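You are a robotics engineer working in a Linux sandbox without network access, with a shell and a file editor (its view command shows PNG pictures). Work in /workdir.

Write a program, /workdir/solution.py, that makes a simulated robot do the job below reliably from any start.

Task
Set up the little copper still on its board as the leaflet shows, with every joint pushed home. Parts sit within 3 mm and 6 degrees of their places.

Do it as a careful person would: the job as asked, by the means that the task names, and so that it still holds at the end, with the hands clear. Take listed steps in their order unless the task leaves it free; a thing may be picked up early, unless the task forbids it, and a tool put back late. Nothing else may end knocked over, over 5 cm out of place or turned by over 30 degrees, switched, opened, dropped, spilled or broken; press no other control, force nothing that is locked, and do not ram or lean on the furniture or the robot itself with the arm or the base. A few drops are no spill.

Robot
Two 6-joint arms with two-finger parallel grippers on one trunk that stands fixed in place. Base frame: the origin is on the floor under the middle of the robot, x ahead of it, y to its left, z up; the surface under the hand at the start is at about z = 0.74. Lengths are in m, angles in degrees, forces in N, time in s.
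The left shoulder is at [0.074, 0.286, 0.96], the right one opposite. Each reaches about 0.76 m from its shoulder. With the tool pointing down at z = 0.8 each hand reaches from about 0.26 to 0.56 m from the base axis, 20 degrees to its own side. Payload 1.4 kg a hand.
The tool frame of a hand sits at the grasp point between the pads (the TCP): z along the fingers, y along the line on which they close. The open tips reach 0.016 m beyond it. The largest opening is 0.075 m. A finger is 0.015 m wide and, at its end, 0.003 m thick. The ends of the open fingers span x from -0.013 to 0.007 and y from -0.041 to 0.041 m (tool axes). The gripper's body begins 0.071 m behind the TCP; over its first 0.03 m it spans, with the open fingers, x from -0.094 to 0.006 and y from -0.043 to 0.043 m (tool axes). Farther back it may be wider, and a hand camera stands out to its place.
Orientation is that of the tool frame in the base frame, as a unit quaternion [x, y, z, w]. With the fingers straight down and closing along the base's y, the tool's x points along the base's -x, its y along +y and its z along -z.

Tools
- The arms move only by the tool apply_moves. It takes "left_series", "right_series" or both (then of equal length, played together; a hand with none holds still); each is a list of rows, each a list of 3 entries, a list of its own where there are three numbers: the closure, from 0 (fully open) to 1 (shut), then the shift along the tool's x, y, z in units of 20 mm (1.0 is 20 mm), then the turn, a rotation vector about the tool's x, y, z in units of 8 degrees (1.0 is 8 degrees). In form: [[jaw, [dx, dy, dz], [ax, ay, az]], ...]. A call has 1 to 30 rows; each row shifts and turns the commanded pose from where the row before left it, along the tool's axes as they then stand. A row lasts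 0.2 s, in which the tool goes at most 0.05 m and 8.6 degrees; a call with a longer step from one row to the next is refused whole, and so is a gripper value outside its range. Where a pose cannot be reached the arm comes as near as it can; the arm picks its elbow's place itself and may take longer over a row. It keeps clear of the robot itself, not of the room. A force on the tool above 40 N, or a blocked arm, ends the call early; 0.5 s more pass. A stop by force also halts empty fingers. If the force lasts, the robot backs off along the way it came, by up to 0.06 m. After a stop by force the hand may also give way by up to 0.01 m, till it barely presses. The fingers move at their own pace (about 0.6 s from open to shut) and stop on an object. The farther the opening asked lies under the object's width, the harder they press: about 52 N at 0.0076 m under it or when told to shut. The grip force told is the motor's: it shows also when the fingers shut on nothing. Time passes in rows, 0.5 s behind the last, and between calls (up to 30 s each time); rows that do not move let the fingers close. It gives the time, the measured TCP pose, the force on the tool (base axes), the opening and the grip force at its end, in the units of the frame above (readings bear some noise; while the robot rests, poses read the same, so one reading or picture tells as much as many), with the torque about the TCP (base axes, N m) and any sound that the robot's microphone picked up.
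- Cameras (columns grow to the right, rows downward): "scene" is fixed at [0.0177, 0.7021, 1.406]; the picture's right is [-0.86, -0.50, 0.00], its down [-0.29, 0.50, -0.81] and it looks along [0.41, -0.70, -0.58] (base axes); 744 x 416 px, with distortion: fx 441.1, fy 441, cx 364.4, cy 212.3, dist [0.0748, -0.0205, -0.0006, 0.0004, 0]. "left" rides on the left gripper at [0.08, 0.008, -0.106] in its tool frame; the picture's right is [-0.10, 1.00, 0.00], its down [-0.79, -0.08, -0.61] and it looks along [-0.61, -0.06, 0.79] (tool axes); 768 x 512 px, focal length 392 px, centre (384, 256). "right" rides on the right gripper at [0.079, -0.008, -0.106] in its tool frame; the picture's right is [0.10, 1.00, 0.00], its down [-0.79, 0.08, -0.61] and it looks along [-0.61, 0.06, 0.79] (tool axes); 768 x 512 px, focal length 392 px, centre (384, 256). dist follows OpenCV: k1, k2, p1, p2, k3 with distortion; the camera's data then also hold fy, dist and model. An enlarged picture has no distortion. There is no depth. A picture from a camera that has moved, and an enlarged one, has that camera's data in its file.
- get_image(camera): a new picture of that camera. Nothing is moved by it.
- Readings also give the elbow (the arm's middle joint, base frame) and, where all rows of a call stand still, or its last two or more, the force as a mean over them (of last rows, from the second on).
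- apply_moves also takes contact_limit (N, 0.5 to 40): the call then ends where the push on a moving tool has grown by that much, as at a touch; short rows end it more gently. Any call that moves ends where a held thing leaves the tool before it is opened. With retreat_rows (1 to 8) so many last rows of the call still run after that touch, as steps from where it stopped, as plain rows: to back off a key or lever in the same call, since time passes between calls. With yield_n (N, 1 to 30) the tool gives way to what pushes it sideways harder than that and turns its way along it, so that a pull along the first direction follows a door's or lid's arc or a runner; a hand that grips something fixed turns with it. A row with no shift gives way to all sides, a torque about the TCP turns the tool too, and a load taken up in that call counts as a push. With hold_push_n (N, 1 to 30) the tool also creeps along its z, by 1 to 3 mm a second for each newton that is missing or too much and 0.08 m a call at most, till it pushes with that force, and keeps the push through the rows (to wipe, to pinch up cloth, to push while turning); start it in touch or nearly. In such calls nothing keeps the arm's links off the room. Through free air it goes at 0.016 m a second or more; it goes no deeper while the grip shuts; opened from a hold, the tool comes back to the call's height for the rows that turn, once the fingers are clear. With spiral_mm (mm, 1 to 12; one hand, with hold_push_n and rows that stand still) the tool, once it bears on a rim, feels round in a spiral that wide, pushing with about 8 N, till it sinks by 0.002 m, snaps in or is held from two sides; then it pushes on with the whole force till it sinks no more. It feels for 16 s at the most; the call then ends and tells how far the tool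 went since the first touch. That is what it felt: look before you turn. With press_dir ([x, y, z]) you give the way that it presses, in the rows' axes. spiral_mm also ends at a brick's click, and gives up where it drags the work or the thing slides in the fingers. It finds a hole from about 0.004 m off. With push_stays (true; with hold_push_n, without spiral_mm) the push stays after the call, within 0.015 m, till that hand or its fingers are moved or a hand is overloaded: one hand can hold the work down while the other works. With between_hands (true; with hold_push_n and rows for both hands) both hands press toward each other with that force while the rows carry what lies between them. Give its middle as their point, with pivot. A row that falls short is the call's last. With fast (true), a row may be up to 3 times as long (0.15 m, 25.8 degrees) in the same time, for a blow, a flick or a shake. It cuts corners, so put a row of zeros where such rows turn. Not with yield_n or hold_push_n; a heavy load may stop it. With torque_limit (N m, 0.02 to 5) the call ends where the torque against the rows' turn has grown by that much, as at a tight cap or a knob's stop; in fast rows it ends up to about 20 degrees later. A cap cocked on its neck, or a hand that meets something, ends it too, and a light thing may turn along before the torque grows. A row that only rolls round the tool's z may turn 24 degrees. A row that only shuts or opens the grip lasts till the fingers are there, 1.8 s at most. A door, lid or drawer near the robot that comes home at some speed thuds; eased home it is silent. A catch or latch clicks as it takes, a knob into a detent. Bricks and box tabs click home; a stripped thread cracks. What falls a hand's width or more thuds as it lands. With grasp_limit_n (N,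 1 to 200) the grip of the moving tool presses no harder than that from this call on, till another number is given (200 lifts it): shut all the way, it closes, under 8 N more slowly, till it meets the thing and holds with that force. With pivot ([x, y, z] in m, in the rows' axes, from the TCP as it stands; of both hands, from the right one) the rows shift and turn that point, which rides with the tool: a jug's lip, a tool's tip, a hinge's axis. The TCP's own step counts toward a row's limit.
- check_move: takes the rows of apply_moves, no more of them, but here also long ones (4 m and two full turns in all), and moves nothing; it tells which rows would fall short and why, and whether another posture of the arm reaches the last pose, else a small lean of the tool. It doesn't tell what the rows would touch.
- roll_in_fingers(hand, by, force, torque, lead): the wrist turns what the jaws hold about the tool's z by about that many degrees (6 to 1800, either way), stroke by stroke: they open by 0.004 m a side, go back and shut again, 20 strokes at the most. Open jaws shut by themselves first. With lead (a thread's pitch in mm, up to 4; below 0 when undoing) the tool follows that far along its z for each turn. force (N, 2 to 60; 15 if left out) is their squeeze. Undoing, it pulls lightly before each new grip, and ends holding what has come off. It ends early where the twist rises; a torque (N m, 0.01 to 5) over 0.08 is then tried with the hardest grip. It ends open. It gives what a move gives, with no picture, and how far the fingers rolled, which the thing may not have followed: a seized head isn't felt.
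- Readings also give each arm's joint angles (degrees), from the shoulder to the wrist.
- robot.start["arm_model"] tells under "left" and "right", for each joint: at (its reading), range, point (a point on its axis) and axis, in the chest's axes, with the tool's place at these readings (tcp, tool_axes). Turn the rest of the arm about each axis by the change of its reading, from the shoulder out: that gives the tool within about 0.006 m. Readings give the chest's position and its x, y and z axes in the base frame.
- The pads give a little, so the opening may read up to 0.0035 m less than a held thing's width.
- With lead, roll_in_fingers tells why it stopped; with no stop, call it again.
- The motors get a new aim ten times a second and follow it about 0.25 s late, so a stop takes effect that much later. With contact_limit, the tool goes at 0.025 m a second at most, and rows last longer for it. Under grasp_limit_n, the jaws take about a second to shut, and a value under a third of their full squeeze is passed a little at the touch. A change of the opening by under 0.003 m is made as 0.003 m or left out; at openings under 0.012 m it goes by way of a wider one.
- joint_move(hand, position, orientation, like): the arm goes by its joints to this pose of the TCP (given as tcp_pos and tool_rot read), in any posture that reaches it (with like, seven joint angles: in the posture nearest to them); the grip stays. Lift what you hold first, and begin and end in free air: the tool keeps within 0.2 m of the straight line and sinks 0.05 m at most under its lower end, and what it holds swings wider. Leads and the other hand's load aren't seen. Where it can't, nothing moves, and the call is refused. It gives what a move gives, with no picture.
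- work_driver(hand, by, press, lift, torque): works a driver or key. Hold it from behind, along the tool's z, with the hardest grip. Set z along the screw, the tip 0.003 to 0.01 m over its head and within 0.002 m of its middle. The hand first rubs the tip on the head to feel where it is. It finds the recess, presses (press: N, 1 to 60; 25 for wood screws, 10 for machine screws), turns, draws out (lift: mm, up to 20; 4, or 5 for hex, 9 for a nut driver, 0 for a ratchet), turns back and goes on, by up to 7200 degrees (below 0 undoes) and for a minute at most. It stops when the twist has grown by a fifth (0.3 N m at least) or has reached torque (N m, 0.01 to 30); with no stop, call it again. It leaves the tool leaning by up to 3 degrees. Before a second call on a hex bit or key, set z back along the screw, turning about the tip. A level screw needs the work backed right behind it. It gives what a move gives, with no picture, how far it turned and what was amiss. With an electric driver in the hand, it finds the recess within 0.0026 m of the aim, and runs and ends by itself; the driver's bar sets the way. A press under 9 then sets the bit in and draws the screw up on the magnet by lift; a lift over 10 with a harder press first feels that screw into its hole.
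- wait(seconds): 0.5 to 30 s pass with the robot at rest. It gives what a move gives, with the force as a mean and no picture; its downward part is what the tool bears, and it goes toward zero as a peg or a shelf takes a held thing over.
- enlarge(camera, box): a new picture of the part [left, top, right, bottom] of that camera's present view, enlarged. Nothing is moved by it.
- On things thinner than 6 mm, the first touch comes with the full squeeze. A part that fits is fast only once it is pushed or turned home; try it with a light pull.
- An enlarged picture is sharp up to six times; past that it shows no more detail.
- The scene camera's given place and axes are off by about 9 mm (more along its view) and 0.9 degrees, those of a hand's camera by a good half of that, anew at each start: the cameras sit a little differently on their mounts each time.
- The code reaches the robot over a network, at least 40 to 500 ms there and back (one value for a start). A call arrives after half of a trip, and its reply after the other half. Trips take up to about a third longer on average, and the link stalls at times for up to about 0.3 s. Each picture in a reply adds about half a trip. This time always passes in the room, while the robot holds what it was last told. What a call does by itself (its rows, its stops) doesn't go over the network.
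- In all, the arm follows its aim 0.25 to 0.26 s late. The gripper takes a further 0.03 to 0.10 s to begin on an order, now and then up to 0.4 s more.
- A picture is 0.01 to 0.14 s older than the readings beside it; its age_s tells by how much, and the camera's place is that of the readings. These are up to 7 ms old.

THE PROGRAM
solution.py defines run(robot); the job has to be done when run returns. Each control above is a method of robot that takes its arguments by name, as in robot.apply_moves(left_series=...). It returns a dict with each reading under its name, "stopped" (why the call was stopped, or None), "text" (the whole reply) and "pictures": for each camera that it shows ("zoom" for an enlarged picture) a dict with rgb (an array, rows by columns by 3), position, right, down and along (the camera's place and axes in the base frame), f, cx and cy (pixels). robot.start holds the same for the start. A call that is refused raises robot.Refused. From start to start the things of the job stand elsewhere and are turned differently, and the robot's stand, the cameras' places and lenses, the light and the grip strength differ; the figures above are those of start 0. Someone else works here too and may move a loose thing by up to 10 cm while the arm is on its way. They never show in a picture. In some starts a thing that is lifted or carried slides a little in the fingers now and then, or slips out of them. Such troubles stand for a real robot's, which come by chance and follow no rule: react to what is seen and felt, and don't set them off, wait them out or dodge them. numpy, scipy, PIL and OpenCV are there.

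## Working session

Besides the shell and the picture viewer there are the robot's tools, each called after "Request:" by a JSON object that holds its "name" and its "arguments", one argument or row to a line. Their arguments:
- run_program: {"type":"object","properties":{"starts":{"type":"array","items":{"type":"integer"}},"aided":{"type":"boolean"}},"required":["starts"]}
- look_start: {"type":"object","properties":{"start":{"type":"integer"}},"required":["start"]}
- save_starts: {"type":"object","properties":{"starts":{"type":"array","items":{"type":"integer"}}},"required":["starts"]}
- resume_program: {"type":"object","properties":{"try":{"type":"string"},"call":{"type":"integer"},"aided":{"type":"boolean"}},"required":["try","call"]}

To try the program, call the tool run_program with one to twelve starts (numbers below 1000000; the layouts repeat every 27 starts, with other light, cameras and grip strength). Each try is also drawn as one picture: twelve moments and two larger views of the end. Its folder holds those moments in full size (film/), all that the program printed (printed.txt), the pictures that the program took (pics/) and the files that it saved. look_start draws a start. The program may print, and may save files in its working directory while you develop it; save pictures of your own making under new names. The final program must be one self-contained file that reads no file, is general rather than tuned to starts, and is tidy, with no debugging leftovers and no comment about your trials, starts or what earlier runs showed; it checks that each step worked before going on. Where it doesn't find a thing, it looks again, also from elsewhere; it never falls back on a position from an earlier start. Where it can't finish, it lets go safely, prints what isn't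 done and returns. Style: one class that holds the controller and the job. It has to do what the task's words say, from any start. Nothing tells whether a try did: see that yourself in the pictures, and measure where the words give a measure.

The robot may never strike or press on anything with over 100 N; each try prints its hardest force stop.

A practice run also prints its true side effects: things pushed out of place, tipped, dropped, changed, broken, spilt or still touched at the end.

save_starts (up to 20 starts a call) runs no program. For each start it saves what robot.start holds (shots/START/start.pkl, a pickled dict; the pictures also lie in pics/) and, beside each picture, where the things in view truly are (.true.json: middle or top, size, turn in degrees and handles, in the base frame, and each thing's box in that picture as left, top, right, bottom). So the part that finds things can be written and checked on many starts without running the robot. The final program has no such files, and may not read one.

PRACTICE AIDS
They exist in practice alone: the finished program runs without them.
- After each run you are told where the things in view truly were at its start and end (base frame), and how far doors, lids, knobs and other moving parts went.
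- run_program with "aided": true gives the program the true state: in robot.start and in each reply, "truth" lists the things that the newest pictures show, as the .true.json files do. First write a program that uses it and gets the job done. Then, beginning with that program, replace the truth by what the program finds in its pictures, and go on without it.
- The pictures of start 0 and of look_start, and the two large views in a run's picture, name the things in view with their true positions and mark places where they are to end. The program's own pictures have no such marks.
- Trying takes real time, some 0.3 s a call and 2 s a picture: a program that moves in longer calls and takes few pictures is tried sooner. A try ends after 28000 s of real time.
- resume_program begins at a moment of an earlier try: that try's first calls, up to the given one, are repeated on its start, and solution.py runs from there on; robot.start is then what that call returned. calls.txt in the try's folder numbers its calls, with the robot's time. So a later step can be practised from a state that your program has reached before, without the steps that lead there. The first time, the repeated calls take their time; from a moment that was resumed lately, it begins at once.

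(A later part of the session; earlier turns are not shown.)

```bash
cd /workdir && cat src/70_find.py src/80_class.py
```

```text
# ---------------------------------------------------------------- searching the table

# Poses from which the left hand surveys the table, mirrored for the right: x, y, z, heading, tilt.
SURVEY = [(0.29, 0.51, 0.95, -20, 5), (0.29, 0.32, 0.95, -40, -5), (0.45, 0.25, 0.95, -70, 0), (0.33, 0.10, 0.98, -25, 10),
          (0.31, 0.09, 0.98, 50, -5), (0.47, 0.10, 0.95, -20, 20), (0.53, 0.23, 0.95, 10, 25), (0.45, 0.46, 0.95, -10, 10),
          (0.46, 0.40, 0.95, 80, 5), (0.39, 0.47, 0.95, 90, -5), (0.27, 0.30, 0.97, 75, 0)]
CELL = 4 * MM
LEVELS = np.arange(3, 84, 9) * MM


def table_share(views, low, cells, known):
    """For a grid of levels over the table: in what share of the views the bare table shows through each cell."""
    total = np.zeros((len(LEVELS), cells[1], cells[0], 2), np.float32)
    x, y = np.meshgrid(low[0] + CELL * np.arange(cells[0]), low[1] + CELL * np.arange(cells[1]))
    for view in views:
        hidden = view.hidden.copy()
        for name, frame, *_ in view.screens + known:
            if in_sight(view, name, frame):
                cover(view, hidden, apply(frame, shape_of(name).coarse))
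        layers = np.dstack([view.table * (1 - hidden), 1 - hidden]).astype(np.float32)
        for k, level in enumerate(LEVELS):
            pixels, depth = project(view, np.stack([x, y, 0 * x + TABLE_Z + level], -1))
            weight = np.where(depth > 0.05, 0.16 / np.maximum(depth, 0.3) ** 2, 0)[..., None]
            total[k] += weight * cv2.remap(layers, np.clip(pixels, -9, 9000).astype(np.float32), None, cv2.INTER_LINEAR)
    return (total[..., 0] + 0.1) / (total[..., 1] + 0.2)


def likely_places(share, low, name, rest, count):
    """The poses, resting like rest, at which a thing would cover no table and have table round it; the best first."""
    shape = shape_of(name)
    span = 2 * np.pi / (SYMMETRY.get(name, np.inf) if is_level(rest) else 1)
    yaws = np.linspace(0, span, max(1, int(span / (10 * DEG))), endpoint=False)
    if name == "leaflet":
        yaws = np.arange(-110, -69, 2) * DEG
    half = int((norm(apply(rest, shape.coarse)[:, :2]).max() + 0.014) / CELL)
    levels = LEVELS[LEVELS < apply(rest, shape.coarse)[:, 2].max()][:len(share)]
    z, y, x = np.meshgrid(levels, *[CELL * np.arange(-half, half + 1)] * 2, indexing="ij")
    gap = distance(shape, apply(inverse(rest), np.stack([x, y, z], -1).reshape(-1, 3))).reshape(x.shape)
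    inside, shell = gap < 1.5 * MM, (gap > 4 * MM) & (gap < 13 * MM)
    kernel = np.float32(shell / shell.sum() - 1.3 * inside / inside.sum())
    scores = []
    for yaw in yaws:
        turning = cv2.getRotationMatrix2D((half, half), -yaw / DEG, 1)
        scores.append(sum(cv2.filter2D(layer, -1, cv2.warpAffine(k, turning, k.shape), borderType=cv2.BORDER_REPLICATE)
                          for layer, k in zip(share, kernel)))
    scores, found = np.array(scores), []
    for _ in range(count):
        k, row, column = np.unravel_index(scores.argmax(), scores.shape)
        place = standing(low[0] + CELL * column, low[1] + CELL * row, yaws[k]) @ rest
        found.append((scores[k, row, column], place))
        alike = abs(wrap((yaws - yaws[k]) * 2 * np.pi / (span or 1))) < 1.0
        scores[alike, max(row - 4, 0):row + 5, max(column - 4, 0):column + 5] = -9
    return found


def is_level(frame):
    return abs(frame[2, 2]) > 0.9998


def table_doubt(frame, shift, yaw):
    """The doubt about a thing on the table; how a toppled one leans is not known well."""
    return spread(shift, 0.15 * DEG, 0.25 * MM, yaw) if is_level(frame) else spread(shift, yaw / 2, shift / 3, yaw)


def on_table(frame, shift=1.0 * MM, yaw=1.0 * DEG):
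    return body(frame, table_doubt(frame, shift, yaw))


def grounded(name, frame):
    """The pose moved up or down till the thing touches the table."""
    return shifted(frame, (TABLE_Z - apply(frame, shape_of(name).skin)[:, 2].min()) * UP)


def points_of(name, frame):
    """A thing's surface as balls without radius."""
    return np.pad(apply(frame, shape_of(name).coarse), ((0, 0), (0, 1)))


def overlaps(name, frame, things, depth=6 * MM):
    """Whether a thing at a pose would lie in one of the things, which are (name, pose) pairs."""
    own = points_of(name, frame)
    return any(min(gap_to_things(own, [other]), gap_to_things(points_of(*other), [(name, frame)])) < -depth
               or norm(own.mean(0) - points_of(*other).mean(0)) < 2 * depth for other in things)


def best_views(views, name, frame, count):
    """Copies of the views that show most of a thing, each with a carrier of its own that is held."""
    points, sizes = apply(frame, shape_of(name).coarse[::3]), []
    for view in views:
        pixels, depth = project(view, points)
        sizes.append(in_picture(view, pixels, depth).mean() ** 2 / max(depth.mean(), 0.2))
    return [Rec(**{**vars(views[k]), "carrier": body(views[k].carrier.pose)}) for k in np.argsort(sizes)[::-1][:count] if sizes[k]]


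def try_place(views, name, frame, known, doubt=None):
    """Fits a thing near a pose, with the cameras held. Gives a find: how well it shows, and in what pose."""
    views, length, share = best_views(views, name, frame, 4), 0.0, 0.0
    thing = on_table(frame, 0.01, 15 * DEG) if doubt is None else body(frame, doubt)
    if views:
        length, share = backing(fit(views, {name: thing}, (7, 6, 5, 4, 3, 2, 1.5), known))
    return Rec(name=name, pose=thing.pose, length=length, support=share * min(1.0, length / 120))


def search(views, wanted, known, middle=(0.5, 0.0), reach=(0.38, 0.76), count=4):
    """Looks in the views for things, given as (name, resting pose). Gives the finds."""
    low, cells = np.subtract(middle, reach), np.int32(2 * np.array(reach) / CELL)
    others = [(name, thing.pose) for name, thing in known.items()]
    share, finds = table_share(views, low, cells, others), []
    for name, rest in wanted:
        for score, frame in likely_places(share, low, name, rest, count):
            if score > 0.0 and not overlaps(name, frame, others, 10 * MM):
                finds.append(try_place(views, name, frame, known))
    return finds


# ---------------------------------------------------------------- the controller

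class Trouble(Exception):
    """A step did not work and has to be tried anew."""


class StillBuilder:
    def __init__(self, robot):
        self.robot = robot
        self.random = np.random.default_rng(0)
        self.things = {}
        self.bulk = [("unknown", standing(0, 0))]
        self.seated = []
        self.lost = set()
        self.worker = None
        self.arms = {hand: Rec(hand=hand, sightings=[], spell=0, slopes=np.zeros((0, 18)), gain=np.zeros((0, 0)),
                               weights=np.zeros(0), tool=body(np.eye(4)), jaw=0.0, holds=None, grasp=None,
                               bears=False, failures=[]) for hand in SIDE}
        self.take_readings(robot.start)
        for hand, arm in self.arms.items():
            arm.command = arm.reading
            picture = (robot.start["pictures"] or {}).get(hand)  #DBG
            if not picture: continue  #DBG
            picture = robot.start["pictures"][hand]
            arm.mount, arm.focal = inverse(arm.reading) @ camera_pose(picture), picture["f"]

    # ------------------------------------------------------------ readings and plain moves

    def call(self, control, **arguments):
        reply = getattr(self.robot, control)(**arguments)
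        self.take_readings(reply)
        dbg_call(self, control, arguments, reply)  #DBG
        return reply

    def take_readings(self, reply):
        for hand, arm in self.arms.items():
            if reply.get(hand + "_tcp_pos") is not None:
                arm.reading = pose(Rotation.from_quat(reply[hand + "_tool_rot"]).as_matrix(), reply[hand + "_tcp_pos"])
                arm.q = np.delete(reply[hand + "_joint angles"], 2) * DEG
                arm.width = reply[hand + "_gripper_width"]
                arm.force = np.array(reply.get(hand + "_mean force") or reply[hand + "_contact_force"], float)
                self.predict(arm)

    def predict(self, arm):
        """Sets the tool, and what it holds, where the readings say they truly are."""
        arm.tool.pose = nudged(arm.reading, pose_error(arm, arm.q))
        if arm.holds:
            self.things[arm.holds].pose = arm.tool.pose @ self.things[arm.holds].mean

    def play(self, arm, poses, **limits):
        """Runs the hand through commanded poses, one a row. Gives the reason if it was stopped."""
        rows = rows_for(poses, arm.jaw)
        for first in range(0, len(rows), 30):
            reply = self.call("apply_moves", **{arm.hand + "_series": rows[first:first + 30]}, **limits)
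            arm.command = arm.reading if reply["stopped"] else poses[min(first + 30, len(rows))]
            self.check_grips("left the tool" in (reply["stopped"] or ""))
            if reply["stopped"]:
                return reply["stopped"]
        return None

    def check_grips(self, left=False):
        """Makes sure that a held part is still between the fingers."""
        for arm in self.arms.values():
            name = arm.holds
            if name and (left or arm.width < max(arm.held_width - 4 * MM, 0.4 * arm.held_width)):
                arm.holds, arm.spell = None, arm.spell + 1
                self.things[name] = on_table(standing(*self.things[name].pose[:2, 3]))
                self.lost.add(name)
                raise Trouble(f"the {name} slipped out of the {arm.hand} hand")

    def slide(self, arm, tool, pace=0.012, **limits):
        """Moves the tool straight to a true pose."""
        return self.play(arm, paced(np.array([arm.command, order_for(arm, tool)[0]]), pace, 1), **limits)

    def settle(self, arm, tool, tolerance=0.5 * MM):
        """In free air: takes up what the arm has come to rest short of a true pose."""
        for _ in range(3):
            miss = difference(tool, arm.tool.pose)
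            if norm(miss[:3]) < tolerance and norm(miss[3:]) < 10 * tolerance:
                break
            arm.command = arm.reading
            self.slide(arm, tool)
        miss = difference(tool, arm.tool.pose)
        if norm(miss[:3]) > 5 * MM or norm(miss[3:]) > 3 * DEG:
            raise Trouble(f"the {arm.hand} hand did not get to its place")

    def open_to(self, arm, width, **limits):
        arm.jaw = float(np.clip(1 - width / FULL_OPENING, 0, 1))
        self.call("apply_moves", **{arm.hand + "_series": [[arm.jaw, [0, 0, 0], [0, 0, 0]]]}, **limits)

    # ------------------------------------------------------------ keeping clear

    def other(self, arm):
        return self.arms[OTHER[arm.hand]]

    def known(self, without=()):
        """The things that are taken to be where they were last seen."""
        return {name: thing for name, thing in self.things.items() if name not in [*without, *self.lost]}

    def obstacles(self, without=()):
        held = [arm.holds for arm in self.arms.values()]
        return self.bulk + [(name, thing.pose) for name, thing in self.things.items() if name not in [*without, *held]]

    def gaps(self, arm, q, tools, opening, obstacles, load=None, alone=False):
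        """The least gap, for each posture, between the arm (with a load, given as points) and all else."""
        own = hand_balls(opening)
        if load is not None:
            own = np.vstack([own, np.pad(load, ((0, 0), (0, 1)))])
        links = link_balls(arm.hand, q)
        balls = np.concatenate([placed_balls(tools, own), links[:, 5:]], 1)
        gap = np.minimum(gap_to_things(balls, obstacles), gap_to_room(balls))
        coarse = np.concatenate([balls[:, :len(HAND_BALLS)], balls[:, len(HAND_BALLS):len(own):8]], 1)
        gap = np.minimum(gap, gap_between(coarse, links[:, :6]))
        if not alone:
            other = self.other(arm)
            its = hand_balls(other.width)
            its = placed_balls(other.tool.pose, np.vstack([HAND_BALLS, its[len(HAND_BALLS)::8]]))
            its = np.vstack([its, link_balls(other.hand, other.q)] + (
                [np.pad(apply(self.things[other.holds].pose, shape_of(other.holds).coarse[::6]), ((0, 0), (0, 1)))] if other.holds else []))
            gap = np.minimum(gap, gap_between(np.concatenate([coarse, links], 1), its) - 0.015)
        return gap

    def load_of(self, arm):
        return apply(self.things[arm.holds].mean, shape_of(arm.holds).coarse) if arm.holds else None

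    def way(self, arm, goal):
        """Joint angles along a free way from where the arm is to the goal's."""
        start, obstacles, load = arm.q, self.obstacles(), self.load_of(arm)
        ends = np.array([start, goal])
        tips = true_tool(arm, ends)
        room = self.gaps(arm, ends, tips, arm.width, obstacles, load)

        def leg(a, b):
            return a + np.linspace(0, 1, 2 + int(abs(b - a).max() / (3 * DEG) + norm(b[:3] - a[:3]) / (3 * DEG)))[1:, None] * (b - a)

        def free(vias):
            q = np.vstack([start] + [leg(a, b) for a, b in zip([start, *vias], [*vias, goal])])
            for some in (q[::5], q):
                tools = true_tool(arm, some)
                from_ends = norm(tools[:, None, :3, 3] - tips[:, :3, 3])
                wanted = np.minimum((room - 2 * MM + 0.15 * from_ends).min(1), 0.018)
                if (self.gaps(arm, some, tools, arm.width, obstacles, load) < wanted).any() or (backward(arm.hand, tools)[1] < -0.5).all():
                    return None
            return q

        def raised(q, height):
            above, spare = backward(arm.hand, shifted(forward(arm.hand, q)[0], height * UP))
            return above if spare > 2 * DEG else q - (0, 2.2 * height, 0, 0, 0, 0)

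        lowest = [min(apply(tip, points)[:, 2].min() for points in (finger_points(), load) if points is not None) for tip in tips]
        clear = np.clip(np.minimum(TABLE_Z + (CARRY if arm.holds else CRUISE) - np.array(lowest), norm(tips[1, :2, 3] - tips[0, :2, 3])), 0, None)
        lifts = [sorted({0, low, low / 2, low + 0.04, low + 0.1, low + 0.16}) for low in clear]
        heights = sorted(((a, b) for a in lifts[0] for b in lifts[1]),
                         key=lambda pair: sum(pair) + 9 * np.clip(clear - pair, 0, None).sum())
        choices = [[raised(start, a), raised(goal, b)] for a, b in heights]
        for _ in range(80):
            via = (start + goal + FOLDED) / 3 + self.random.normal(0, (0.5, 0.35, 0.3, 0.3, 0.2, 0.4))
            first, last = self.random.choice((0, 0.05, 0.12), 2)
            choices.append([raised(start, first), np.clip(via, JOINT_LOW + 0.2, JOINT_HIGH - 0.2), raised(goal, last)])
        for vias in choices:
            if (backward(arm.hand, forward(arm.hand, np.array(vias))[0])[1] > 0).all() and (q := free(vias)) is not None:
                return q
        return None

    def travel(self, arm, tool):
        """Takes the tool through free air to a true pose."""
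        self.follow(arm, order_for(arm, tool)[1])
        self.settle(arm, tool, 2.5 * MM)

    def follow(self, arm, goal):
        q = self.way(arm, goal)
        if q is None:
            raise Trouble(f"no free way for the {arm.hand} hand")
        poses = forward(arm.hand, q)[0]
        if self.play(arm, paced(np.concatenate([poses, poses[-1:]]), 0.025 if arm.holds else 0.035, 2)):
            raise Trouble(f"the {arm.hand} arm met something on its way")

    def park(self, arm):
        if norm(arm.q - PARKED) > 0.1:
            self.follow(arm, PARKED)

    # ------------------------------------------------------------ looking

    def view_of(self, arm, picture, carrier):
        view, other = make_view(picture, carrier, arm.mount), self.other(arm)
        view.hidden = hand_mask(view, arm.width + MM * bool(arm.holds), 1.5 * MM)
        for ball in link_balls(other.hand, other.q):
            cover(view, view.hidden, ball[None, :3], 1.15 * ball[3])
        view.screens = [(name, frame, 2 * MM) for name, frame in hand_pieces(other.tool.pose, other.width)]
        return view

    def snap(self, arm):
        """A view of a hand's camera; its carrier is the tool, expected where the readings say."""
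        picture = self.call("get_image", camera=arm.hand)["pictures"][arm.hand]
        arm.tool.mean, arm.tool.prior = arm.tool.pose.copy(), pose_doubt(arm, arm.q) + arm.bears * spread(2 * MM, 0.4 * DEG)
        return self.view_of(arm, picture, arm.tool)

    def close_up(self, arm, view, points):
        """An enlarged view of the points, or None if they do not show."""
        pixels, depth = project(view, points)
        pixels = pixels[(depth > 0.03) & (pixels > 0).all(1) & (pixels < view.size).all(1)]
        if len(pixels) < 3:
            return None
        half = np.maximum(np.ptp(pixels, axis=0) / 2 + 8, (64, 43))
        middle = (pixels.min(0) + pixels.max(0)) / 2
        box = np.clip(np.r_[middle - half, middle + half], 0, np.tile(view.size, 2))
        picture = self.call("enlarge", camera=arm.hand, box=[int(v) for v in box])["pictures"]["zoom"]
        return self.view_of(arm, picture, arm.tool)

    def look(self, arms, focus=None):
        """Takes pictures (also enlarged ones of the focus points) and brings hands and things into line with them."""
        views, resting = [self.snap(arm) for arm in arms], self.known()
        self.check_grips()
        support = fit(views, resting, (6, 4, 3, 2))
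        for arm, view in zip(arms, views):
            if arm.holds and backing({k: v for k, v in support.items() if views[k[0]] is view}, arm.holds)[1] < 0.45:
                self.find_in_hand(arm, view)
                support = fit(views, resting, (4, 3, 2, 1.5))
        close = [] if focus is None else [self.close_up(arm, view, focus) for arm, view in zip(arms, views)]
        close = [view for view in close if view is not None]
        support = fit(views + close, resting, (6, 4, 3, 2, 1.5, 1.5) if close else (1.5, 1.2))
        for k, arm in enumerate(arms):
            length, share = backing({key: v for key, v in support.items() if key[0] == k and key[1] != arm.holds})
            if length > 150 and share > 0.4 and not arm.bears:
                arm.sightings = arm.sightings[-70:] + [sighting(arm.q, arm.spell, arm.reading, arm.tool)]
                learn_faults(arm)
        dbg_look(self, arms, views + close, resting, support)  #DBG
        self.remember(resting, support)
        return views + close, support

    def remember(self, things, support):
        """Makes the fitted poses the ones to expect, and notes which things were not where they should be."""
        for name, thing in things.items():
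            length, share = backing(support, name)
            if name in [arm.holds for arm in self.arms.values()]:
                if share > 0.35:
                    thing.mean, thing.prior = inverse(thing.parent.pose) @ thing.pose, thing.cov + GRIP_DRIFT
            elif thing.parent is None:
                if length > 100 and share < 0.3:
                    self.lost.add(name)
                    thing.pose = thing.mean.copy()
                elif length > 20:
                    step = difference(thing.pose, thing.mean) * (1, 1, 0, 0, 0, 1)
                    thing.mean = nudged(thing.mean, step) if is_level(thing.mean) else thing.pose.copy()
                    thing.prior = table_doubt(thing.mean, 0.7 * MM, 0.7 * DEG)
        for arm in self.arms.values():
            self.predict(arm)

    def find_in_hand(self, arm, view):
        """Searches for a part that has slid or turned between the pads."""
        thing = self.things[arm.holds]
        shifts = np.arange(-15, 15.1, 2.5) * MM
        steps = np.array([(x, 0, z, 0, a, 0) for x in shifts for z in shifts for a in np.arange(-40, 41, 5) * DEG])
        pivot = pose(position=thing.mean[:3, :3] @ arm.grasp.middle + thing.mean[:3, 3])
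        grips = nudged(pivot, steps) @ inverse(pivot) @ thing.mean
        edges = visible_edges(view, arm.holds, thing.pose)
        if len(edges.index) > 10:
            scores = pose_scores(view, edges, arm.tool.pose @ grips, 2) - 0.1 * norm(steps * (15, 0, 15, 0, 0.5, 0))
            thing.mean, thing.prior = grips[scores.argmax()], GRIP_DOUBT
            thing.pose = arm.tool.pose @ thing.mean

    def vantage(self, arm, point, rises, ranges, worth, tries=25):
        """A true tool pose, clear of everything, from which the camera sees the point well."""
        count, uniform = 4000, self.random.uniform
        rise, far = uniform(*rises, count) * DEG, uniform(*ranges, count)
        where = np.c_[uniform(-0.45, 0.45, count), uniform(-0.48, -0.3, count), np.ones(count)]
        facing = tool_axes(bearing(arm.hand, point)[0] + uniform(-2, 2, count), np.pi / 2 - rise - 16 * DEG, uniform(-0.5, 0.5, count))
        eye = point - far[:, None] * unit(np.einsum("nij,nj->ni", facing @ arm.mount[:3, :3], where))
        tools = pose(facing, eye - facing @ arm.mount[:3, 3])
        _, q, room = order_for(arm, tools)
        costs = strain(q, room) + 2 * far + 0.15 * norm(q - arm.q) + 0.3 * abs(where[:, 0])
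        order = [k for k in np.argsort(costs)[:600] if np.isfinite(costs[k])]
        best, obstacles = (np.inf, None), self.obstacles()
        for some in np.array_split(self.random.permutation(order), 20):
            if len(some) and tries > 0:
                for k in some[self.gaps(arm, q[some], tools[some], arm.width, obstacles) > 0.015][:4]:
                    tries -= 1
                    best = min(best, (costs[k] - worth(self.sketch(arm, tools[k])), tools[k]), key=lambda pair: pair[0])
        return best[1]

    def sketch(self, arm, tool):
        """The view, without a picture, that a hand's camera would have from a pose."""
        blank = {"rgb": np.zeros((64, 96, 3), np.uint8), "f": arm.focal / 8, "cx": 48, "cy": 32}
        return self.view_of(arm, blank, body(tool))

    def shown_share(self, view, name, frame, zone=None):
        """The share of a thing's edges, of those near the points zone if given, that nothing hides in the view."""
        others = [(n, thing.pose, 0.0) for n, thing in self.things.items() if n != name]
        bare = Rec(**{**vars(view), "screens": [], "hidden": 0 * view.hidden, "f": view.f / 4})
        lengths = []
        for edges in (visible_edges(view, name, frame, others), visible_edges(bare, name, frame)):
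            near = 1 if zone is None else norm(apply(frame, edges.points)[:, None] - zone).min(1, initial=9) < 0.02
            lengths.append((edges.lengths * edges.trust * near).sum())
        return lengths[0] / (lengths[1] + 1e-6)
```

```bash
cd /workdir && cat src/82_survey.py src/83_plan.py
```

```text
    # ------------------------------------------------------------ finding the things

    def calibrate_mount(self, arm):
        """Measures how the camera sits on the hand, from where the fingers show in its picture."""
        camera = body(arm.mount, spread(3.5 * MM, 0.4 * DEG))
        view = make_view(self.call("get_image", camera=arm.hand)["pictures"][arm.hand], camera)
        view.hidden[int(0.77 * view.size[1]):] = 1
        fingers = {name: body(frame) for name, frame in hand_pieces(np.eye(4), arm.width)[:2]}
        aim(view, fingers, 20, 2)
        support = fit([view], fingers, (8, 6, 5, 4, 3, 2, 2, 1.5))
        log("mount", arm.hand, backing(support), difference(camera.pose, camera.mean) * 1000)  #DBG
        if backing(support)[1] > 0.5:
            arm.mount = camera.pose
        return backing(support)[1] > 0.5

    def survey_view(self, arm, x, y, z, heading, tilt):
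        """Takes a view from a pose, given for the left hand. The view keeps its own carrier and readings."""
        side = SIDE[arm.hand]
        q, _ = backward(arm.hand, pose(tool_axes(side * heading * DEG, tilt * DEG), (x, side * y, z)))
        self.follow(arm, q)
        view = self.snap(arm)
        view.carrier = body(arm.tool.pose, arm.tool.prior)
        view.arm, view.q, view.reading = arm, arm.q, arm.reading
        return view

    def adjust(self, views, reaches):
        """Fits survey views and the things found so far, and learns the arms' errors from them."""
        for arm in self.arms.values():
            arm.sightings = [s for s in arm.sightings if s.spell >= 0]
        support = fit(views, self.things, reaches)
        for k, view in enumerate(views):
            length, share = backing({key: v for key, v in support.items() if key[0] == k})
            view.good = length > 200 and share > 0.45
            if view.good:
                view.arm.sightings.append(sighting(view.q, -1, view.reading, view.carrier))
        for arm in self.arms.values():
            learn_faults(arm)
            self.predict(arm)
        for view in views:
            expected = nudged(view.reading, pose_error(view.arm, view.q))
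            view.carrier.mean, view.carrier.prior = expected, 2 * pose_doubt(view.arm, view.q)
            if not view.good:
                view.carrier.pose = expected.copy()
        return support

    def survey(self):
        """Looks over the whole table with both hands' cameras."""
        views = []
        for arm in self.arms.values():
            self.park(self.other(arm))
            self.calibrate_mount(arm)
            self.open_to(arm, 0.0, grasp_limit_n=10)
            views += [self.survey_view(arm, *place) for place in SURVEY]
        return views

    def find_board(self, views):
        """Finds the board while the cameras' poses are still in doubt, and corrects them by it."""
        low, best = np.array([0.12, -0.6]), Rec(support=0.0)
        for _, frame in likely_places(table_share(views, low, (160, 300), []), low, "board", np.eye(4), 4):
            trial = Rec(views=[Rec(**{**vars(view), "carrier": body(view.carrier.pose, view.carrier.prior)}) for view in views],
                        board=on_table(frame, 0.02, 8 * DEG))
            showing = [view for view in trial.views if self.shown_share(view, "board", frame) > 0.4]
            for view in showing:
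                aim(view, {"board": trial.board}, 50, 4)
            if showing:
                trial.support = backing(fit(showing, {"board": trial.board}, (12, 10, 8, 6, 4, 3, 2, 1.5)))[1]
                best = max(best, trial, key=lambda t: t.support)
        if best.support < 0.4:
            raise Trouble("the board is not to be seen")
        self.things["board"] = best.board
        for view, fitted in zip(views, best.views):
            view.carrier.pose = fitted.carrier.pose
        self.adjust(views, (3, 2, 1.5))

    def accept(self, finds, least):
        """Takes over, the best first, the finds that show well enough and lie where nothing else does."""
        log("finds", " ".join("%s %.2f(%.0f)" % (f.name[:5], f.support, lean_of(f.pose) / DEG) for f in sorted(finds, key=lambda find: -find.support)[:16]))  #DBG
        for find in sorted(finds, key=lambda find: -find.support):
            others = [(name, thing.pose) for name, thing in self.known().items()]
            if find.support > least and find.name not in self.known() and not overlaps(find.name, find.pose, others):
                self.put_on_record(find.name, on_table(find.pose, 5 * MM, 4 * DEG))

    def put_on_record(self, name, thing):
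        """Notes a thing's new place; the parts that sit on it have gone along."""
        old, self.things[name] = self.things.get(name), thing
        self.lost.discard(name)
        for other, child in list(self.things.items()):
            if old is not None and child.parent is old:
                self.put_on_record(other, body(thing.pose @ child.mean, child.prior, thing))

    def find_neck(self, views, least):
        """Tries the neck in its holder, which may have been seen the wrong way round."""
        if "pipe holder" in self.known() and "neck" not in self.known():
            places = self.things["pipe holder"].pose @ pose(rot(2, (0, np.pi))) @ NECK_IN_HOLDER
            find = max((try_place(views, "neck", place, {}) for place in places), key=lambda find: find.support)
            if find.support > least:
                self.put_on_record("neck", on_table(find.pose, 5 * MM, 4 * DEG))
                self.put_on_record("pipe holder", on_table(find.pose @ inverse(NECK_IN_HOLDER), 5 * MM, 4 * DEG))

    def find_things(self, views):
        """Finds all the things in the survey's views; each round corrects the cameras' poses for the next."""
        self.find_board(views)
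        for least in (0.33, 0.36, 0.36):
            wanted = [(name, np.eye(4)) for name in [*PARTS, *FIXTURES] if name not in [*self.things, "neck"]]
            self.accept(search(views, wanted, self.things), least)
            self.find_neck(views, 0.0)
            for view in views:
                if not view.good:
                    aim(view, self.things, 12, 2)
            support = self.adjust(views, (6, 4, 3, 2, 1.5))
            log("shares", " ".join("%s %.0f/%.2f" % (n[:5], *backing(support, n)) for n in self.things))  #DBG
            self.things = {name: thing for name, thing in self.things.items() if backing(support, name)[1] > 0.35}
        self.remember(self.things, support)
        self.bulk = []
        self.find_bulk(views)
        dbg_survey(self, views)  #DBG

    def find_bulk(self, views):
        """Marks the leaflet and the bottles behind the parts, from where they hide the table."""
        low = np.array([0.5, -0.8])
        share = table_share(views, low, (125, 400), self.obstacles())
        for name, sought, levels in (("leaflet", "leaflet", 1), ("bottles", "bottle", 3)):
            for score, frame in likely_places(share[:levels], low, sought, np.eye(4), 5):
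                if score > 0.2 and frame[0, 3] > 0.62 and not overlaps(sought, frame, self.obstacles(), 0.02):
                    self.bulk.append((name, frame))
                    log("bulk", name, "%.2f" % score, frame[:2, 3], round(yaw_of(frame) / DEG))  #DBG
                    break

    def shown_spots(self, view, spots):
        """Which of the spots on the table a view shows."""
        hidden = view.hidden.copy()
        for name, frame, *_ in view.screens + [(name, thing.pose) for name, thing in self.known(["board"]).items()]:
            cover(view, hidden, apply(frame, shape_of(name).coarse))
        pixels, depth = project(view, spots)
        return in_picture(Rec(**{**vars(view), "hidden": hidden}), pixels, depth) * np.minimum(0.35 / abs(depth), 1)

    def next_view(self, spots, hope, views):
        """Takes a view, from a new side, of the spots where there is most hope to find a thing."""
        point = spots[(np.exp(-np.square(norm(spots[:, None] - spots) / 0.08)) @ hope).argmax()]
        free = [arm for arm in self.arms.values() if not arm.holds]
        arm = min(free, key=lambda arm: bearing(arm.hand, point)[1] - 0.08 * (arm is self.worker))
        eyes = np.reshape([lens_of(view)[:3, 3] for view in views], (-1, 3))

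        def worth(view):
            fresh = norm(eyes - lens_of(view)[:3, 3]).min(initial=0.15)
            return 4 * self.shown_spots(view, spots) @ hope / hope.sum() + 12 * fresh

        if len(free) > 1:
            self.park(self.other(arm))
        self.open_to(arm, 0.0, grasp_limit_n=10)
        tool = self.vantage(arm, point, (30, 75), (0.26, 0.5), worth)
        if tool is None:
            hope *= 1 - 0.7 * (norm(spots - point) < 0.1)
            return []
        self.travel(arm, tool)
        view = self.look([arm])[0][0]
        view.carrier = body(arm.tool.pose)
        hope *= 1 - 0.55 * self.shown_spots(view, spots)
        return [view]

    def refind(self, name):
        """Looks for a thing that is lost or missing: round its last place first, then farther and farther off."""
        spots = np.array([(x, y, TABLE_Z + 0.01) for x in np.arange(0.2, 0.8, 0.03) for y in np.arange(-0.66, 0.67, 0.03)])
        hope, views = np.full(len(spots), 0.015), []
        if name in self.things:
            hope += np.exp(-np.square(norm((spots - self.things[name].pose[:3, 3])[:, :2]) / 0.11))
        self.bulk.append(("unknown", standing(0, 0)))
        try:
            for count in range(1, 17):
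                views += self.next_view(spots, hope, views)
                if len(views) > 2 and (count < 6 or count % 2 == 0):
                    self.seek(views, [name] + sorted(self.lost - {name}), 0.5 if count < 8 else 0.4)
                    if name in self.known():
                        dbg_found(self, name, views)  #DBG
                        return
        finally:
            self.bulk.pop()
        dbg_found(self, name, views)  #DBG
        raise Trouble(f"the {name} is nowhere to be seen")

    def seek(self, views, names, least):
        """Tries things in their old places and on their seats, and searches the table for them in any pose."""
        known = self.known(self.seated if "board" in names else ())
        wanted = [(name, rest) for name in names for rest in (resting_poses(name) if name in PARTS else [np.eye(4)])]
        finds = [try_place(views, name, self.things[name].pose, known) for name in names if name in self.things]
        self.accept(finds + search(views, wanted, known), least)
        if "neck" in names:
            self.find_neck(views, least)
        if names[0] == self.next_part() and names[0] not in self.known() and "board" in self.known():
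            self.check_seat(names[0], views, least)

    # ------------------------------------------------------------ choosing grasps

    def place(self, name, frame, grasps, over=LIFT, opening=open_width, rough=False):
        """A pose of a part, with a cost for each hand, twin and grasp; nearness to things is added when it matters."""
        frames = frame @ twins(name, 12 if rough else 36)
        tools = frames[:, None] @ np.array([grasp.frame for grasp in grasps])
        costs = np.full((2,) + tools.shape[:2], np.inf, np.float32)
        tip = np.array([open_width(grasp.width) / 2 for grasp in grasps]) * abs(tools[..., 2, 1]) - 0.016 * tools[..., 2, 2]
        likely = (tools[..., 2, 2] < 0.6) & (tools[..., 2, 3] - tip > TABLE_Z)
        likely[likely] = gap_to_room(placed_balls(tools[likely], HAND_BALLS[[0, 3, 12, 15, -2, -1]])) > 0
        tools = tools[likely]
        for cost, arm in zip(costs, self.arms.values()):
            if len(tools):
                posture = backward(arm.hand, tools) if rough else order_for(arm, tools)[1:]
                tried = [2 * np.exp(-np.square((tools - tool) * (2, 2, 2, 20)).sum((1, 2))) for tool in arm.failures]
                cost[likely] = strain(*posture) + 2 * tools[:, 2, 1] ** 2 + sum(tried)
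        return Rec(name=name, frames=frames, costs=costs, least=costs.min(1), checked=np.isinf(costs), over=over,
                   opening=opening)

    def nearness(self, arm, tools, opening, obstacles):
        """A cost for the nearness to things and limits on a way of the tool."""
        _, q, room = order_for(arm, tools)
        if room.min() < 0 or (gap := self.gaps(arm, q, tools, opening, obstacles, alone=True).min()) < -0.5 * MM:
            return np.inf
        return np.interp(gap / MM, (-0.5, 1.1, 1.2, 4, 9), (8, 3, 0.6, 0.25, 0)) + 0.25 * strain(q, room).max()

    def way_in(self, arm, tool, opening, obstacles):
        """Where the open fingers best come from to a grasp, from above or from behind: its cost and direction."""
        above = unit(UP - tool[2, 1] * tool[:3, 1] - 0.15 * tool[:3, 2])
        best = (np.inf, -tool[:3, 2])
        for fee, direction in ((0.0, above), (0.3, unit(above - tool[:3, 2])), (0.4, -tool[:3, 2])):
            if fee < best[0]:
                tools = shifted(tool, np.outer((0, 0.008, 0.02, APPROACH), direction))
                best = min(best, (fee + self.nearness(arm, tools, opening, obstacles), direction), key=lambda way: way[0])
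        return best

    def check_grasp(self, place, hand, grasps, number):
        """Adds the cost of nearness for a grasp's best twin at a place. Gives whether that was still to do."""
        index = (hand, place.costs[hand, :, number].argmin(), number)
        if place.checked[index]:
            return False
        arm, grasp, frame = list(self.arms.values())[hand], grasps[number], place.frames[index[1]]
        tool, obstacles = frame @ grasp.frame, self.obstacles([place.name])
        cost = self.nearness(arm, shifted(tool, np.outer((0, 0.5, 1), place.over * UP)), grasp.width, obstacles)
        if np.isfinite(cost):
            cost += self.way_in(arm, tool, place.opening(grasp.width), obstacles + [(place.name, frame)])[0]
        place.costs[hand, ~place.checked[hand, :, number], number] += 0.1 * min(cost, 2)
        place.costs[index] += cost
        place.checked[index], place.least[hand, number] = True, place.costs[hand, :, number].min()
        return True

    def seat_of(self, name):
        """The pose that a part has to end in."""
        if name == "neck":
            ends = [apply(self.things[n].pose, np.array([[0, 0, z * MM]]))[0] for n, z in (("dome", 49), ("worm", 70))]
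            along = ends[1] - ends[0]
            return pose(rot(2, np.arctan2(along[1], along[0])), np.r_[np.mean(ends, 0)[:2], ends[0][2] - 21 * MM])
        return self.things[PARTS[name].base].pose @ PARTS[name].seat

    def lift_for(self, name):
        """How far a part has to rise to be free: more if it lies on its base."""
        return LIFT if self.things[name].parent is None else PARTS[name].over

    def free_spots(self, name):
        """Places on the table, handy for the arms, where a part may be put down for a new grasp."""
        spots = np.array([(x, y, TABLE_Z) for x in np.arange(0.3, 0.6, 0.02) for y in np.arange(-0.5, 0.51, 0.02)])
        balls = np.c_[spots + 0.015 * UP, np.full(len(spots), shape_of(name).radius + 0.005)]
        gap = gap_to_things(balls[:, None], self.obstacles([name]))
        chosen = []
        for wish in [(x, y) for x in (0.34, 0.48) for y in (-0.35, -0.15, 0.0, 0.15, 0.35)]:
            cost = np.where(gap > 0.005, norm(spots[:, :2] - wish) - 3 * gap, np.inf)
            if cost.min() < 0.1 and all(norm(spots[cost.argmin()] - spot) > 0.05 for spot in chosen):
                chosen.append(spots[cost.argmin()])
        return chosen

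    def stops_for(self, name, grasps):
        """The ways to lay a part on the table and take it anew: (place to put it, place to take it, fee)."""
        stops = []
        for spot in self.free_spots(name):
            for rest in resting_poses(name):
                for yaw in np.arange(0, 1 if is_level(rest) and name not in SYMMETRY else 360, 45) * DEG:
                    frame = standing(*spot[:2], yaw) @ rest
                    put = take = self.place(name, frame, grasps, rough=True)
                    if name == "neck":
                        put = self.place(name, shifted(frame, 0.01 * UP), grasps, rough=True)
                    stops.append((put, take, 2.0 if is_level(rest) else 3.5))
        return stops

    def plan(self, name):
        """Chooses hand and grasp for a part, and where to put it: on its seat, or on the table to take it anew."""
        thing, arms, grasps = self.things[name], list(self.arms.values()), grasps_of(name)
        holders = [k for k, arm in enumerate(arms) if arm.holds]
        if holders:
            grasps = grasps + [Rec(**{**vars(arms[holders[0]].grasp), "frame": inverse(thing.mean)})]
        start = self.place(name, thing.pose, grasps, self.lift_for(name))
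        if holders:
            start.checked[:], start.least[:], start.least[holders[0], -1] = True, np.inf, 0.0
        seat, stops = self.place(name, self.seat_of(name), grasps, PARTS[name].over, release_width), None
        own = np.array([grasp.cost for grasp in grasps], np.float32)
        for count in range(6000):
            cost, legs = cheapest_route(start, seat, stops or [], own)
            if cost > GOOD_ENOUGH and stops is None:
                stops = self.stops_for(name, grasps)
            elif not any([self.check_grasp(place, hand, grasps, number) for hand, number, *places in legs for place in places]):
                break
        if not legs:
            raise Trouble(f"no grasp takes the {name} to its place")
        hand, number, _, put = legs[0]
        first, last = (place.frames[place.costs[hand, :, number].argmin()] for place in (start, put))
        plan = Rec(arm=arms[hand], grasp=grasps[number], twin=inverse(thing.pose) @ first, goal=last, at_seat=put is seat)
        dbg_plan(self, name, plan, cost, legs, count)  #DBG
        return plan
```

```bash
cd /workdir && cat src/84_handle.py src/86_job.py
```

```text
    # ------------------------------------------------------------ taking and putting

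    def draw_back(self, arm):
        """Draws a hand out from among the things: straight up with a part, else the freest way."""
        tool, arm.command, arm.bears = arm.tool.pose, arm.reading, False
        direction = UP if arm.holds else self.way_in(arm, tool, arm.width, self.obstacles())[1]
        lengths = np.arange(0, PARTS[arm.holds].over + 0.011 if arm.holds else APPROACH + 0.011, 0.005)
        tools = shifted(tool, np.outer(lengths, direction))
        gaps = self.gaps(arm, order_for(arm, tools)[1], tools, arm.width, self.obstacles(), self.load_of(arm), alone=True)
        if (best := np.minimum(gaps, 0.022).argmax()) > 0:
            self.slide(arm, tools[best], 0.008)

    def sight_part(self, arm, name):
        """Looks at a part that is about to be taken, and makes sure that it is still there."""
        thing = self.things[name]
        if thing.parent is None:
            thing.prior = table_doubt(thing.mean, 3 * MM, 3 * DEG)
        length, share = backing(self.look([arm])[1], name)
        if length > 100 and share < 0.4:
            self.lost.add(name)
        if name in self.lost:
            raise Trouble(f"the {name} is not where it was")
        return thing.pose

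    def pick(self, name, plan):
        arm, thing, grasp, lift = plan.arm, self.things[name], plan.grasp, self.lift_for(name)
        thing.pose, thing.mean = thing.pose @ plan.twin, thing.mean @ plan.twin
        tool = thing.pose @ grasp.frame
        direction = self.way_in(arm, tool, open_width(grasp.width), self.obstacles())[1]
        self.open_to(arm, open_width(grasp.width))
        with self.trying(arm, name, tool):
            self.travel(arm, shifted(tool, APPROACH * direction))
            near = shifted(self.sight_part(arm, name) @ grasp.frame, 0.018 * direction)
            self.slide(arm, near, contact_limit=12)
            self.settle(arm, near, 1.0 * MM)
            tool = self.sight_part(arm, name) @ grasp.frame
            for _ in range(2):
                self.slide(arm, tool, 0.005, contact_limit=8)
                if norm(difference(tool, arm.tool.pose)[:3]) < 3 * MM:
                    break
            else:
                raise Trouble(f"the fingers met something on their way to the {name}")
            self.settle(arm, tool, 0.8 * MM)
            self.grip(arm, name, grasp)
            self.slide(arm, shifted(arm.tool.pose, lift * UP), 0.008)
        self.look([arm])

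    @contextmanager
    def trying(self, arm, name, tool):
        """Notes the tool's pose as one to avoid if the step fails while the part is still at hand."""
        try:
            yield
        except Trouble:
            if name not in self.lost:
                arm.failures.append(tool)
            raise

    def grip(self, arm, name, grasp):
        """Shuts the fingers on a part, which from then on rides with the tool."""
        self.open_to(arm, 0.0, grasp_limit_n=grasp.force)
        self.call("wait", seconds=0.5)
        log("gripped", name, "width %.1f of %.1f" % (arm.width * 1000, grasp.width * 1000), difference(arm.tool.pose, self.things[name].pose @ grasp.frame) * 1000)  #DBG
        if not max(grasp.width - 4.5 * MM, 0.3 * grasp.width) < arm.width < grasp.width + 4 * MM:
            self.open_to(arm, open_width(grasp.width))
            raise Trouble(f"the fingers did not close on the {name} as they should")
        held = self.things[name] = body(self.things[name].pose, GRIP_DOUBT, arm.tool)
        held.mean[1, 3] -= apply(held.mean, grasp.middle[None])[0, 1]
        arm.holds, arm.grasp, arm.held_width, arm.spell = name, grasp, arm.width, arm.spell + 1

    def tool_at(self, arm, goal, height=0.0):
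        """The tool's pose that has the held part at a height over the goal."""
        return shifted(goal, height * UP) @ inverse(self.things[arm.holds].mean)

    def height_over(self, arm, goal):
        return self.things[arm.holds].pose[2, 3] - goal[2, 3]

    def lower(self, arm, goal):
        """Lowers the held part straight down to the goal's height, or till it bears on something."""
        for _ in range(3):
            drop = self.height_over(arm, goal) + 2 * MM
            if drop < 3.5 * MM or not self.slide(arm, shifted(arm.tool.pose, -drop * UP), 0.003, contact_limit=8):
                break

    def press(self, arm, depth):
        """Pushes down on the held part by sending the soft arm beyond it, and eases off again."""
        pressed = shifted(arm.reading, -depth * UP)
        self.play(arm, np.array([arm.command, *between(arm.command, pressed, 3), pressed, pressed]))
        log("pressed", arm.force, difference(arm.reading, pressed)[:3] * 1000)  #DBG
        for _ in range(2):
            self.play(arm, np.array([arm.command, arm.reading, arm.reading]))

    def let_go(self, arm, thing):
        """Opens the fingers, and draws the hand away from the part, which is now thing."""
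        self.things[arm.holds], arm.holds, arm.bears, arm.spell = thing, None, False, arm.spell + 1
        self.open_to(arm, release_width(arm.grasp.width))
        direction = self.way_in(arm, arm.tool.pose, arm.width, self.obstacles())[1]
        self.slide(arm, shifted(arm.tool.pose, APPROACH * direction), 0.008)

    def put_down(self, arm, goal):
        """Sets the held part on the table."""
        name = arm.holds
        with self.trying(arm, name, self.tool_at(arm, goal)):
            self.travel(arm, self.tool_at(arm, goal, LIFT))
            self.look([arm])
            self.slide(arm, self.tool_at(arm, goal, 0.008), contact_limit=12)
            self.settle(arm, self.tool_at(arm, goal, 0.008))
        self.lower(arm, goal)
        self.let_go(arm, on_table(grounded(name, goal), 4 * MM, 4 * DEG))
        self.look([arm])

    # ------------------------------------------------------------ seating

    def aligned(self, name, goal):
        """Of the poses that seat a part, the one nearest to goal."""
        seat = self.seat_of(name)
        if name in SYMMETRY:
            return min(seat @ twins(name, 1), key=lambda frame: norm(difference(frame, goal)[3:]))
        return pose(swing(goal[:3, 2], seat[:3, 2]) @ goal[:3, :3], seat[:3, 3])

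    def watch(self, arm, name, goal):
        """Brings the other hand's camera to where it sees the held part and its seat.

        Gives the arms to look with and the points to look at.
        """
        watcher, spec, thing = self.other(arm), PARTS[name], self.things[name]
        points = shape_of(name).coarse
        feet = [apply(goal, points[(points[:, 2] < z + spec.entry + 0.004) & (x * points[:, 0] >= 0)]) for x, z in
                ([(1, 0.0), (-1, 0.021)] if name == "neck" else [(0, 0.0)])]
        if name == "worm":
            feet = [foot + 0.06 * UP for foot in feet]
        zone, bases = np.vstack(feet), ["dome", "worm"] if name == "neck" else [spec.base]
        holder = unit((zone.mean(0) - (arm.tool.pose @ arm.mount)[:3, 3]))

        def worth(view):
            across = norm(np.cross(holder, unit(zone.mean(0) - lens_of(view)[:3, 3])))
            shares = [self.shown_share(view, base, self.things[base].pose, zone) for base in bases]
            return 1.5 * across + 3 * self.shown_share(view, name, thing.pose) + 3 * min(shares)

        self.open_to(watcher, 0.0, grasp_limit_n=10)
        tool = self.vantage(watcher, zone.mean(0) + 0.015 * UP, (15, 42), (0.24, 0.42), worth)
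        if tool is not None:
            self.travel(watcher, tool)
        return Rec(arms=[arm] if tool is None else [watcher, arm], zone=zone, grip=thing.mean)

    def look_at_work(self, name, watch):
        """Looks closely at a part and its seat. Gives the views."""
        views, _ = self.look(watch.arms, np.vstack([watch.zone, apply(self.things[name].pose, shape_of(name).coarse)]))
        if "board" in self.lost:
            raise Trouble("the board is not where it was")
        return views

    def line_up(self, arm, name, goal, height, watch):
        """Holds the part straight over its seat at a height, by sight. Gives the seat as last seen."""
        for _ in range(4):
            self.settle(arm, self.tool_at(arm, goal, height))
            self.look_at_work(name, watch)
            goal = self.aligned(name, goal)
            miss = difference(shifted(goal, height * UP), self.things[name].pose)
            log("line up", name, "h %.0f" % (height * 1000), "miss", miss[:3] * 1000, miss[3:] / DEG)  #DBG
            slid = difference(inverse(self.things[name].mean), inverse(watch.grip))
            if norm(slid[:3]) > 5 * MM or norm(slid[3:]) > 8 * DEG:
                raise Trouble(f"the {name} has slid in the fingers")
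            if norm(miss[:2]) < 1.5 * MM and abs(miss[2]) < 3 * MM and norm(miss[3:]) < 2 * DEG:
                break
        self.settle(arm, self.tool_at(arm, goal, height), 0.4 * MM)
        return goal

    def push_home(self, arm, name, goal, watch):
        """Lowers and presses the part into its seat. Gives how far it is then seen to be off."""
        self.lower(arm, goal)
        log("touch", dbg_height(self, name, goal), arm.force)  #DBG
        arm.bears = True
        self.press(arm, PARTS[name].press)
        dbg_latch(self, arm, name, goal, watch)  #DBG
        self.things[name].prior = GRIP_DOUBT / 4
        self.look_at_work(name, watch)
        log("seen", dbg_height(self, name, goal))  #DBG
        arm.bears = False
        return difference(self.things[name].pose, self.aligned(name, goal))

    def seat(self, arm, name, goal):
        """Puts the held part in its place and pushes it home."""
        spec = PARTS[name]
        with self.trying(arm, name, self.tool_at(arm, goal)):
            self.travel(arm, self.tool_at(arm, goal, spec.over))
            watch = self.watch(arm, name, goal)
            goal = self.line_up(arm, name, goal, spec.over, watch)
            for allowed in (3 * MM, 3 * MM, spec.entry):
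                low = self.tool_at(arm, goal, spec.entry + 4 * MM)
                self.slide(arm, low, 0.005, **({"contact_limit": 10} if low[2, 3] < arm.tool.pose[2, 3] else {}))
                goal = self.line_up(arm, name, goal, spec.entry + 4 * MM, watch)
                off = self.push_home(arm, name, goal, watch)
                if off[2] < allowed and norm(off[:2]) < 4 * MM and norm(off[3:]) < 6 * DEG:
                    break
            else:
                raise Trouble(f"the {name} does not go into its place")
            self.let_go(arm, body(self.aligned(name, goal), SEAT_DOUBT, self.things[spec.base]))
            self.check_seat(name, self.look_at_work(name, watch), 0.35)
            log("released", dbg_height(self, name, goal), dbg_truth(self, name))  #DBG
            if name not in self.seated:
                raise Trouble(f"the {name} does not sit as it should")

    def on_seat(self, name, views):
        """The best find of a part on its seat or a little over it, and whether it is home."""
        near = self.things[name].pose if name in self.things and self.things[name].pose[2, 2] > 0.9 else np.eye(4)
        seat, heights = self.aligned(name, near), np.arange(0, PARTS[name].entry + 4 * MM, 3.5 * MM)
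        finds = [try_place(views, name, shifted(seat, height * UP), self.known([name]), SEAT_DOUBT) for height in heights]
        find = max(finds, key=lambda find: find.support - 5 * abs(find.pose[2, 3] - seat[2, 3]))
        off = difference(find.pose, seat)
        log("on seat", name, "len %.0f" % find.length, " ".join("%.2f@%.1f" % (f.support, (f.pose[2, 3] - seat[2, 3]) * 1000) for f in finds), off[:3] * 1000, off[3:] / DEG)  #DBG
        return find, norm(off[:2]) < 2.5 * MM and abs(off[2]) < 2.5 * MM and norm(off[3:]) < 4.5 * DEG

    def check_seat(self, name, views, least):
        """Notes whether a part is home on its base, lies askew on it, or is not there."""
        find, home = self.on_seat(name, views)
        if find.support > least:
            doubt = spread(0.5 * MM, 0.3 * DEG) if home else SEAT_DOUBT
            self.put_on_record(name, body(find.pose, doubt, self.things[PARTS[name].base]))
            self.seated += [name] * bool(home)
        elif name in self.things:
            self.things[name] = on_table(standing(*self.things[name].pose[:2, 3]))
            self.lost.add(name)

    # ------------------------------------------------------------ the job

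    def next_part(self):
        return next((name for name in PARTS if name not in self.seated), None)

    def holder(self):
        return next((arm for arm in self.arms.values() if arm.holds), None)

    def advance(self, name):
        """Takes a part to its place, or to a stop on the table on the way there."""
        if "board" not in self.known():
            self.refind("board")
        if not self.holder():
            if name not in self.known():
                return self.refind(name)
            if self.lost:
                stray = min(self.lost)
                try:
                    return self.refind(stray)
                finally:
                    if stray in self.lost:
                        self.lost.remove(stray)
                        del self.things[stray]
            plan = self.plan(name)
            self.park(self.other(plan.arm))
            self.worker = plan.arm
            self.pick(name, plan)
        plan = self.plan(name)
        if plan.at_seat:
            return self.seat(plan.arm, name, plan.goal)
        self.park(self.other(plan.arm))
        return self.put_down(plan.arm, plan.goal)

    def attempt(self, step, *arguments):
        """Runs a step. Gives what went wrong, or None."""
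        try:
            step(*arguments)
        except (Trouble, self.robot.Refused) as trouble:
            log("TROUBLE", step.__name__, trouble)  #DBG
            return str(trouble)
        return None

    def fit_part(self, name):
        """Keeps at a part till it is home."""
        trouble = None
        for _ in range(TRIES):
            if failed := self.attempt(self.advance, name):
                trouble = failed
                for arm in self.arms.values():
                    self.attempt(self.draw_back, arm)
            if name in self.seated:
                for arm in self.arms.values():
                    arm.failures.clear()
                return
        raise Trouble(trouble or f"the {name} could not be taken in a way that fits its place")

    def inspect(self):
        """Looks at the whole still from both sides, and makes sure that the parts which show are still home."""
        points = np.vstack([apply(self.things[name].pose, shape_of(name).coarse) for name in PARTS])
        for arm in self.arms.values():
            self.open_to(arm, 0.0, grasp_limit_n=10)
            tool = self.vantage(arm, points.mean(0), (10, 35), (0.3, 0.45), lambda view: sum(
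                self.shown_share(view, name, self.things[name].pose) for name in PARTS), 10)
            if tool is not None:
                self.attempt(self.travel, arm, tool)
        views, _ = self.look(list(self.arms.values()), points)
        for name in PARTS:
            find, home = self.on_seat(name, views)
            if find.length > 250 and not (home and find.support > 0.25):
                self.seated.remove(name)

    def set_aside(self, arm):
        """Lowers a held part, as it is, onto a free spot of the table and lets go of it."""
        name = arm.holds
        frame = self.things[name].pose
        middle = apply(frame, shape_of(name).middle[None])[0]
        for spot in sorted(self.free_spots(name), key=lambda spot: bearing(arm.hand, spot)[1]):
            if arm.holds:
                self.attempt(self.put_down, arm, grounded(name, shifted(frame, spot - middle)))

    def build(self):
        if dbg_resume(self): return dbg_go_on(self)  #DBG
        self.find_things(self.survey())
        for name in PARTS:
            dbg_save(self, name)  #DBG
            self.fit_part(name)
        self.inspect()

    def work(self):
        trouble = self.attempt(self.build)
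        if self.holder():
            self.attempt(self.park, self.other(self.holder()))
            self.set_aside(self.holder())
        for arm in self.arms.values():
            self.attempt(self.park, arm)
        missing = [name for name in PARTS if name not in self.seated]
        if missing:
            print(f"Not done: {', '.join(missing)} not in place" + (f" ({trouble})." if trouble else "."))
        else:
            print("The still is set up." + (f" The last look failed: {trouble}." if trouble else ""))


def run(robot):
    return dbg_run(StillBuilder(robot))  #DBG
    StillBuilder(robot).work()
```

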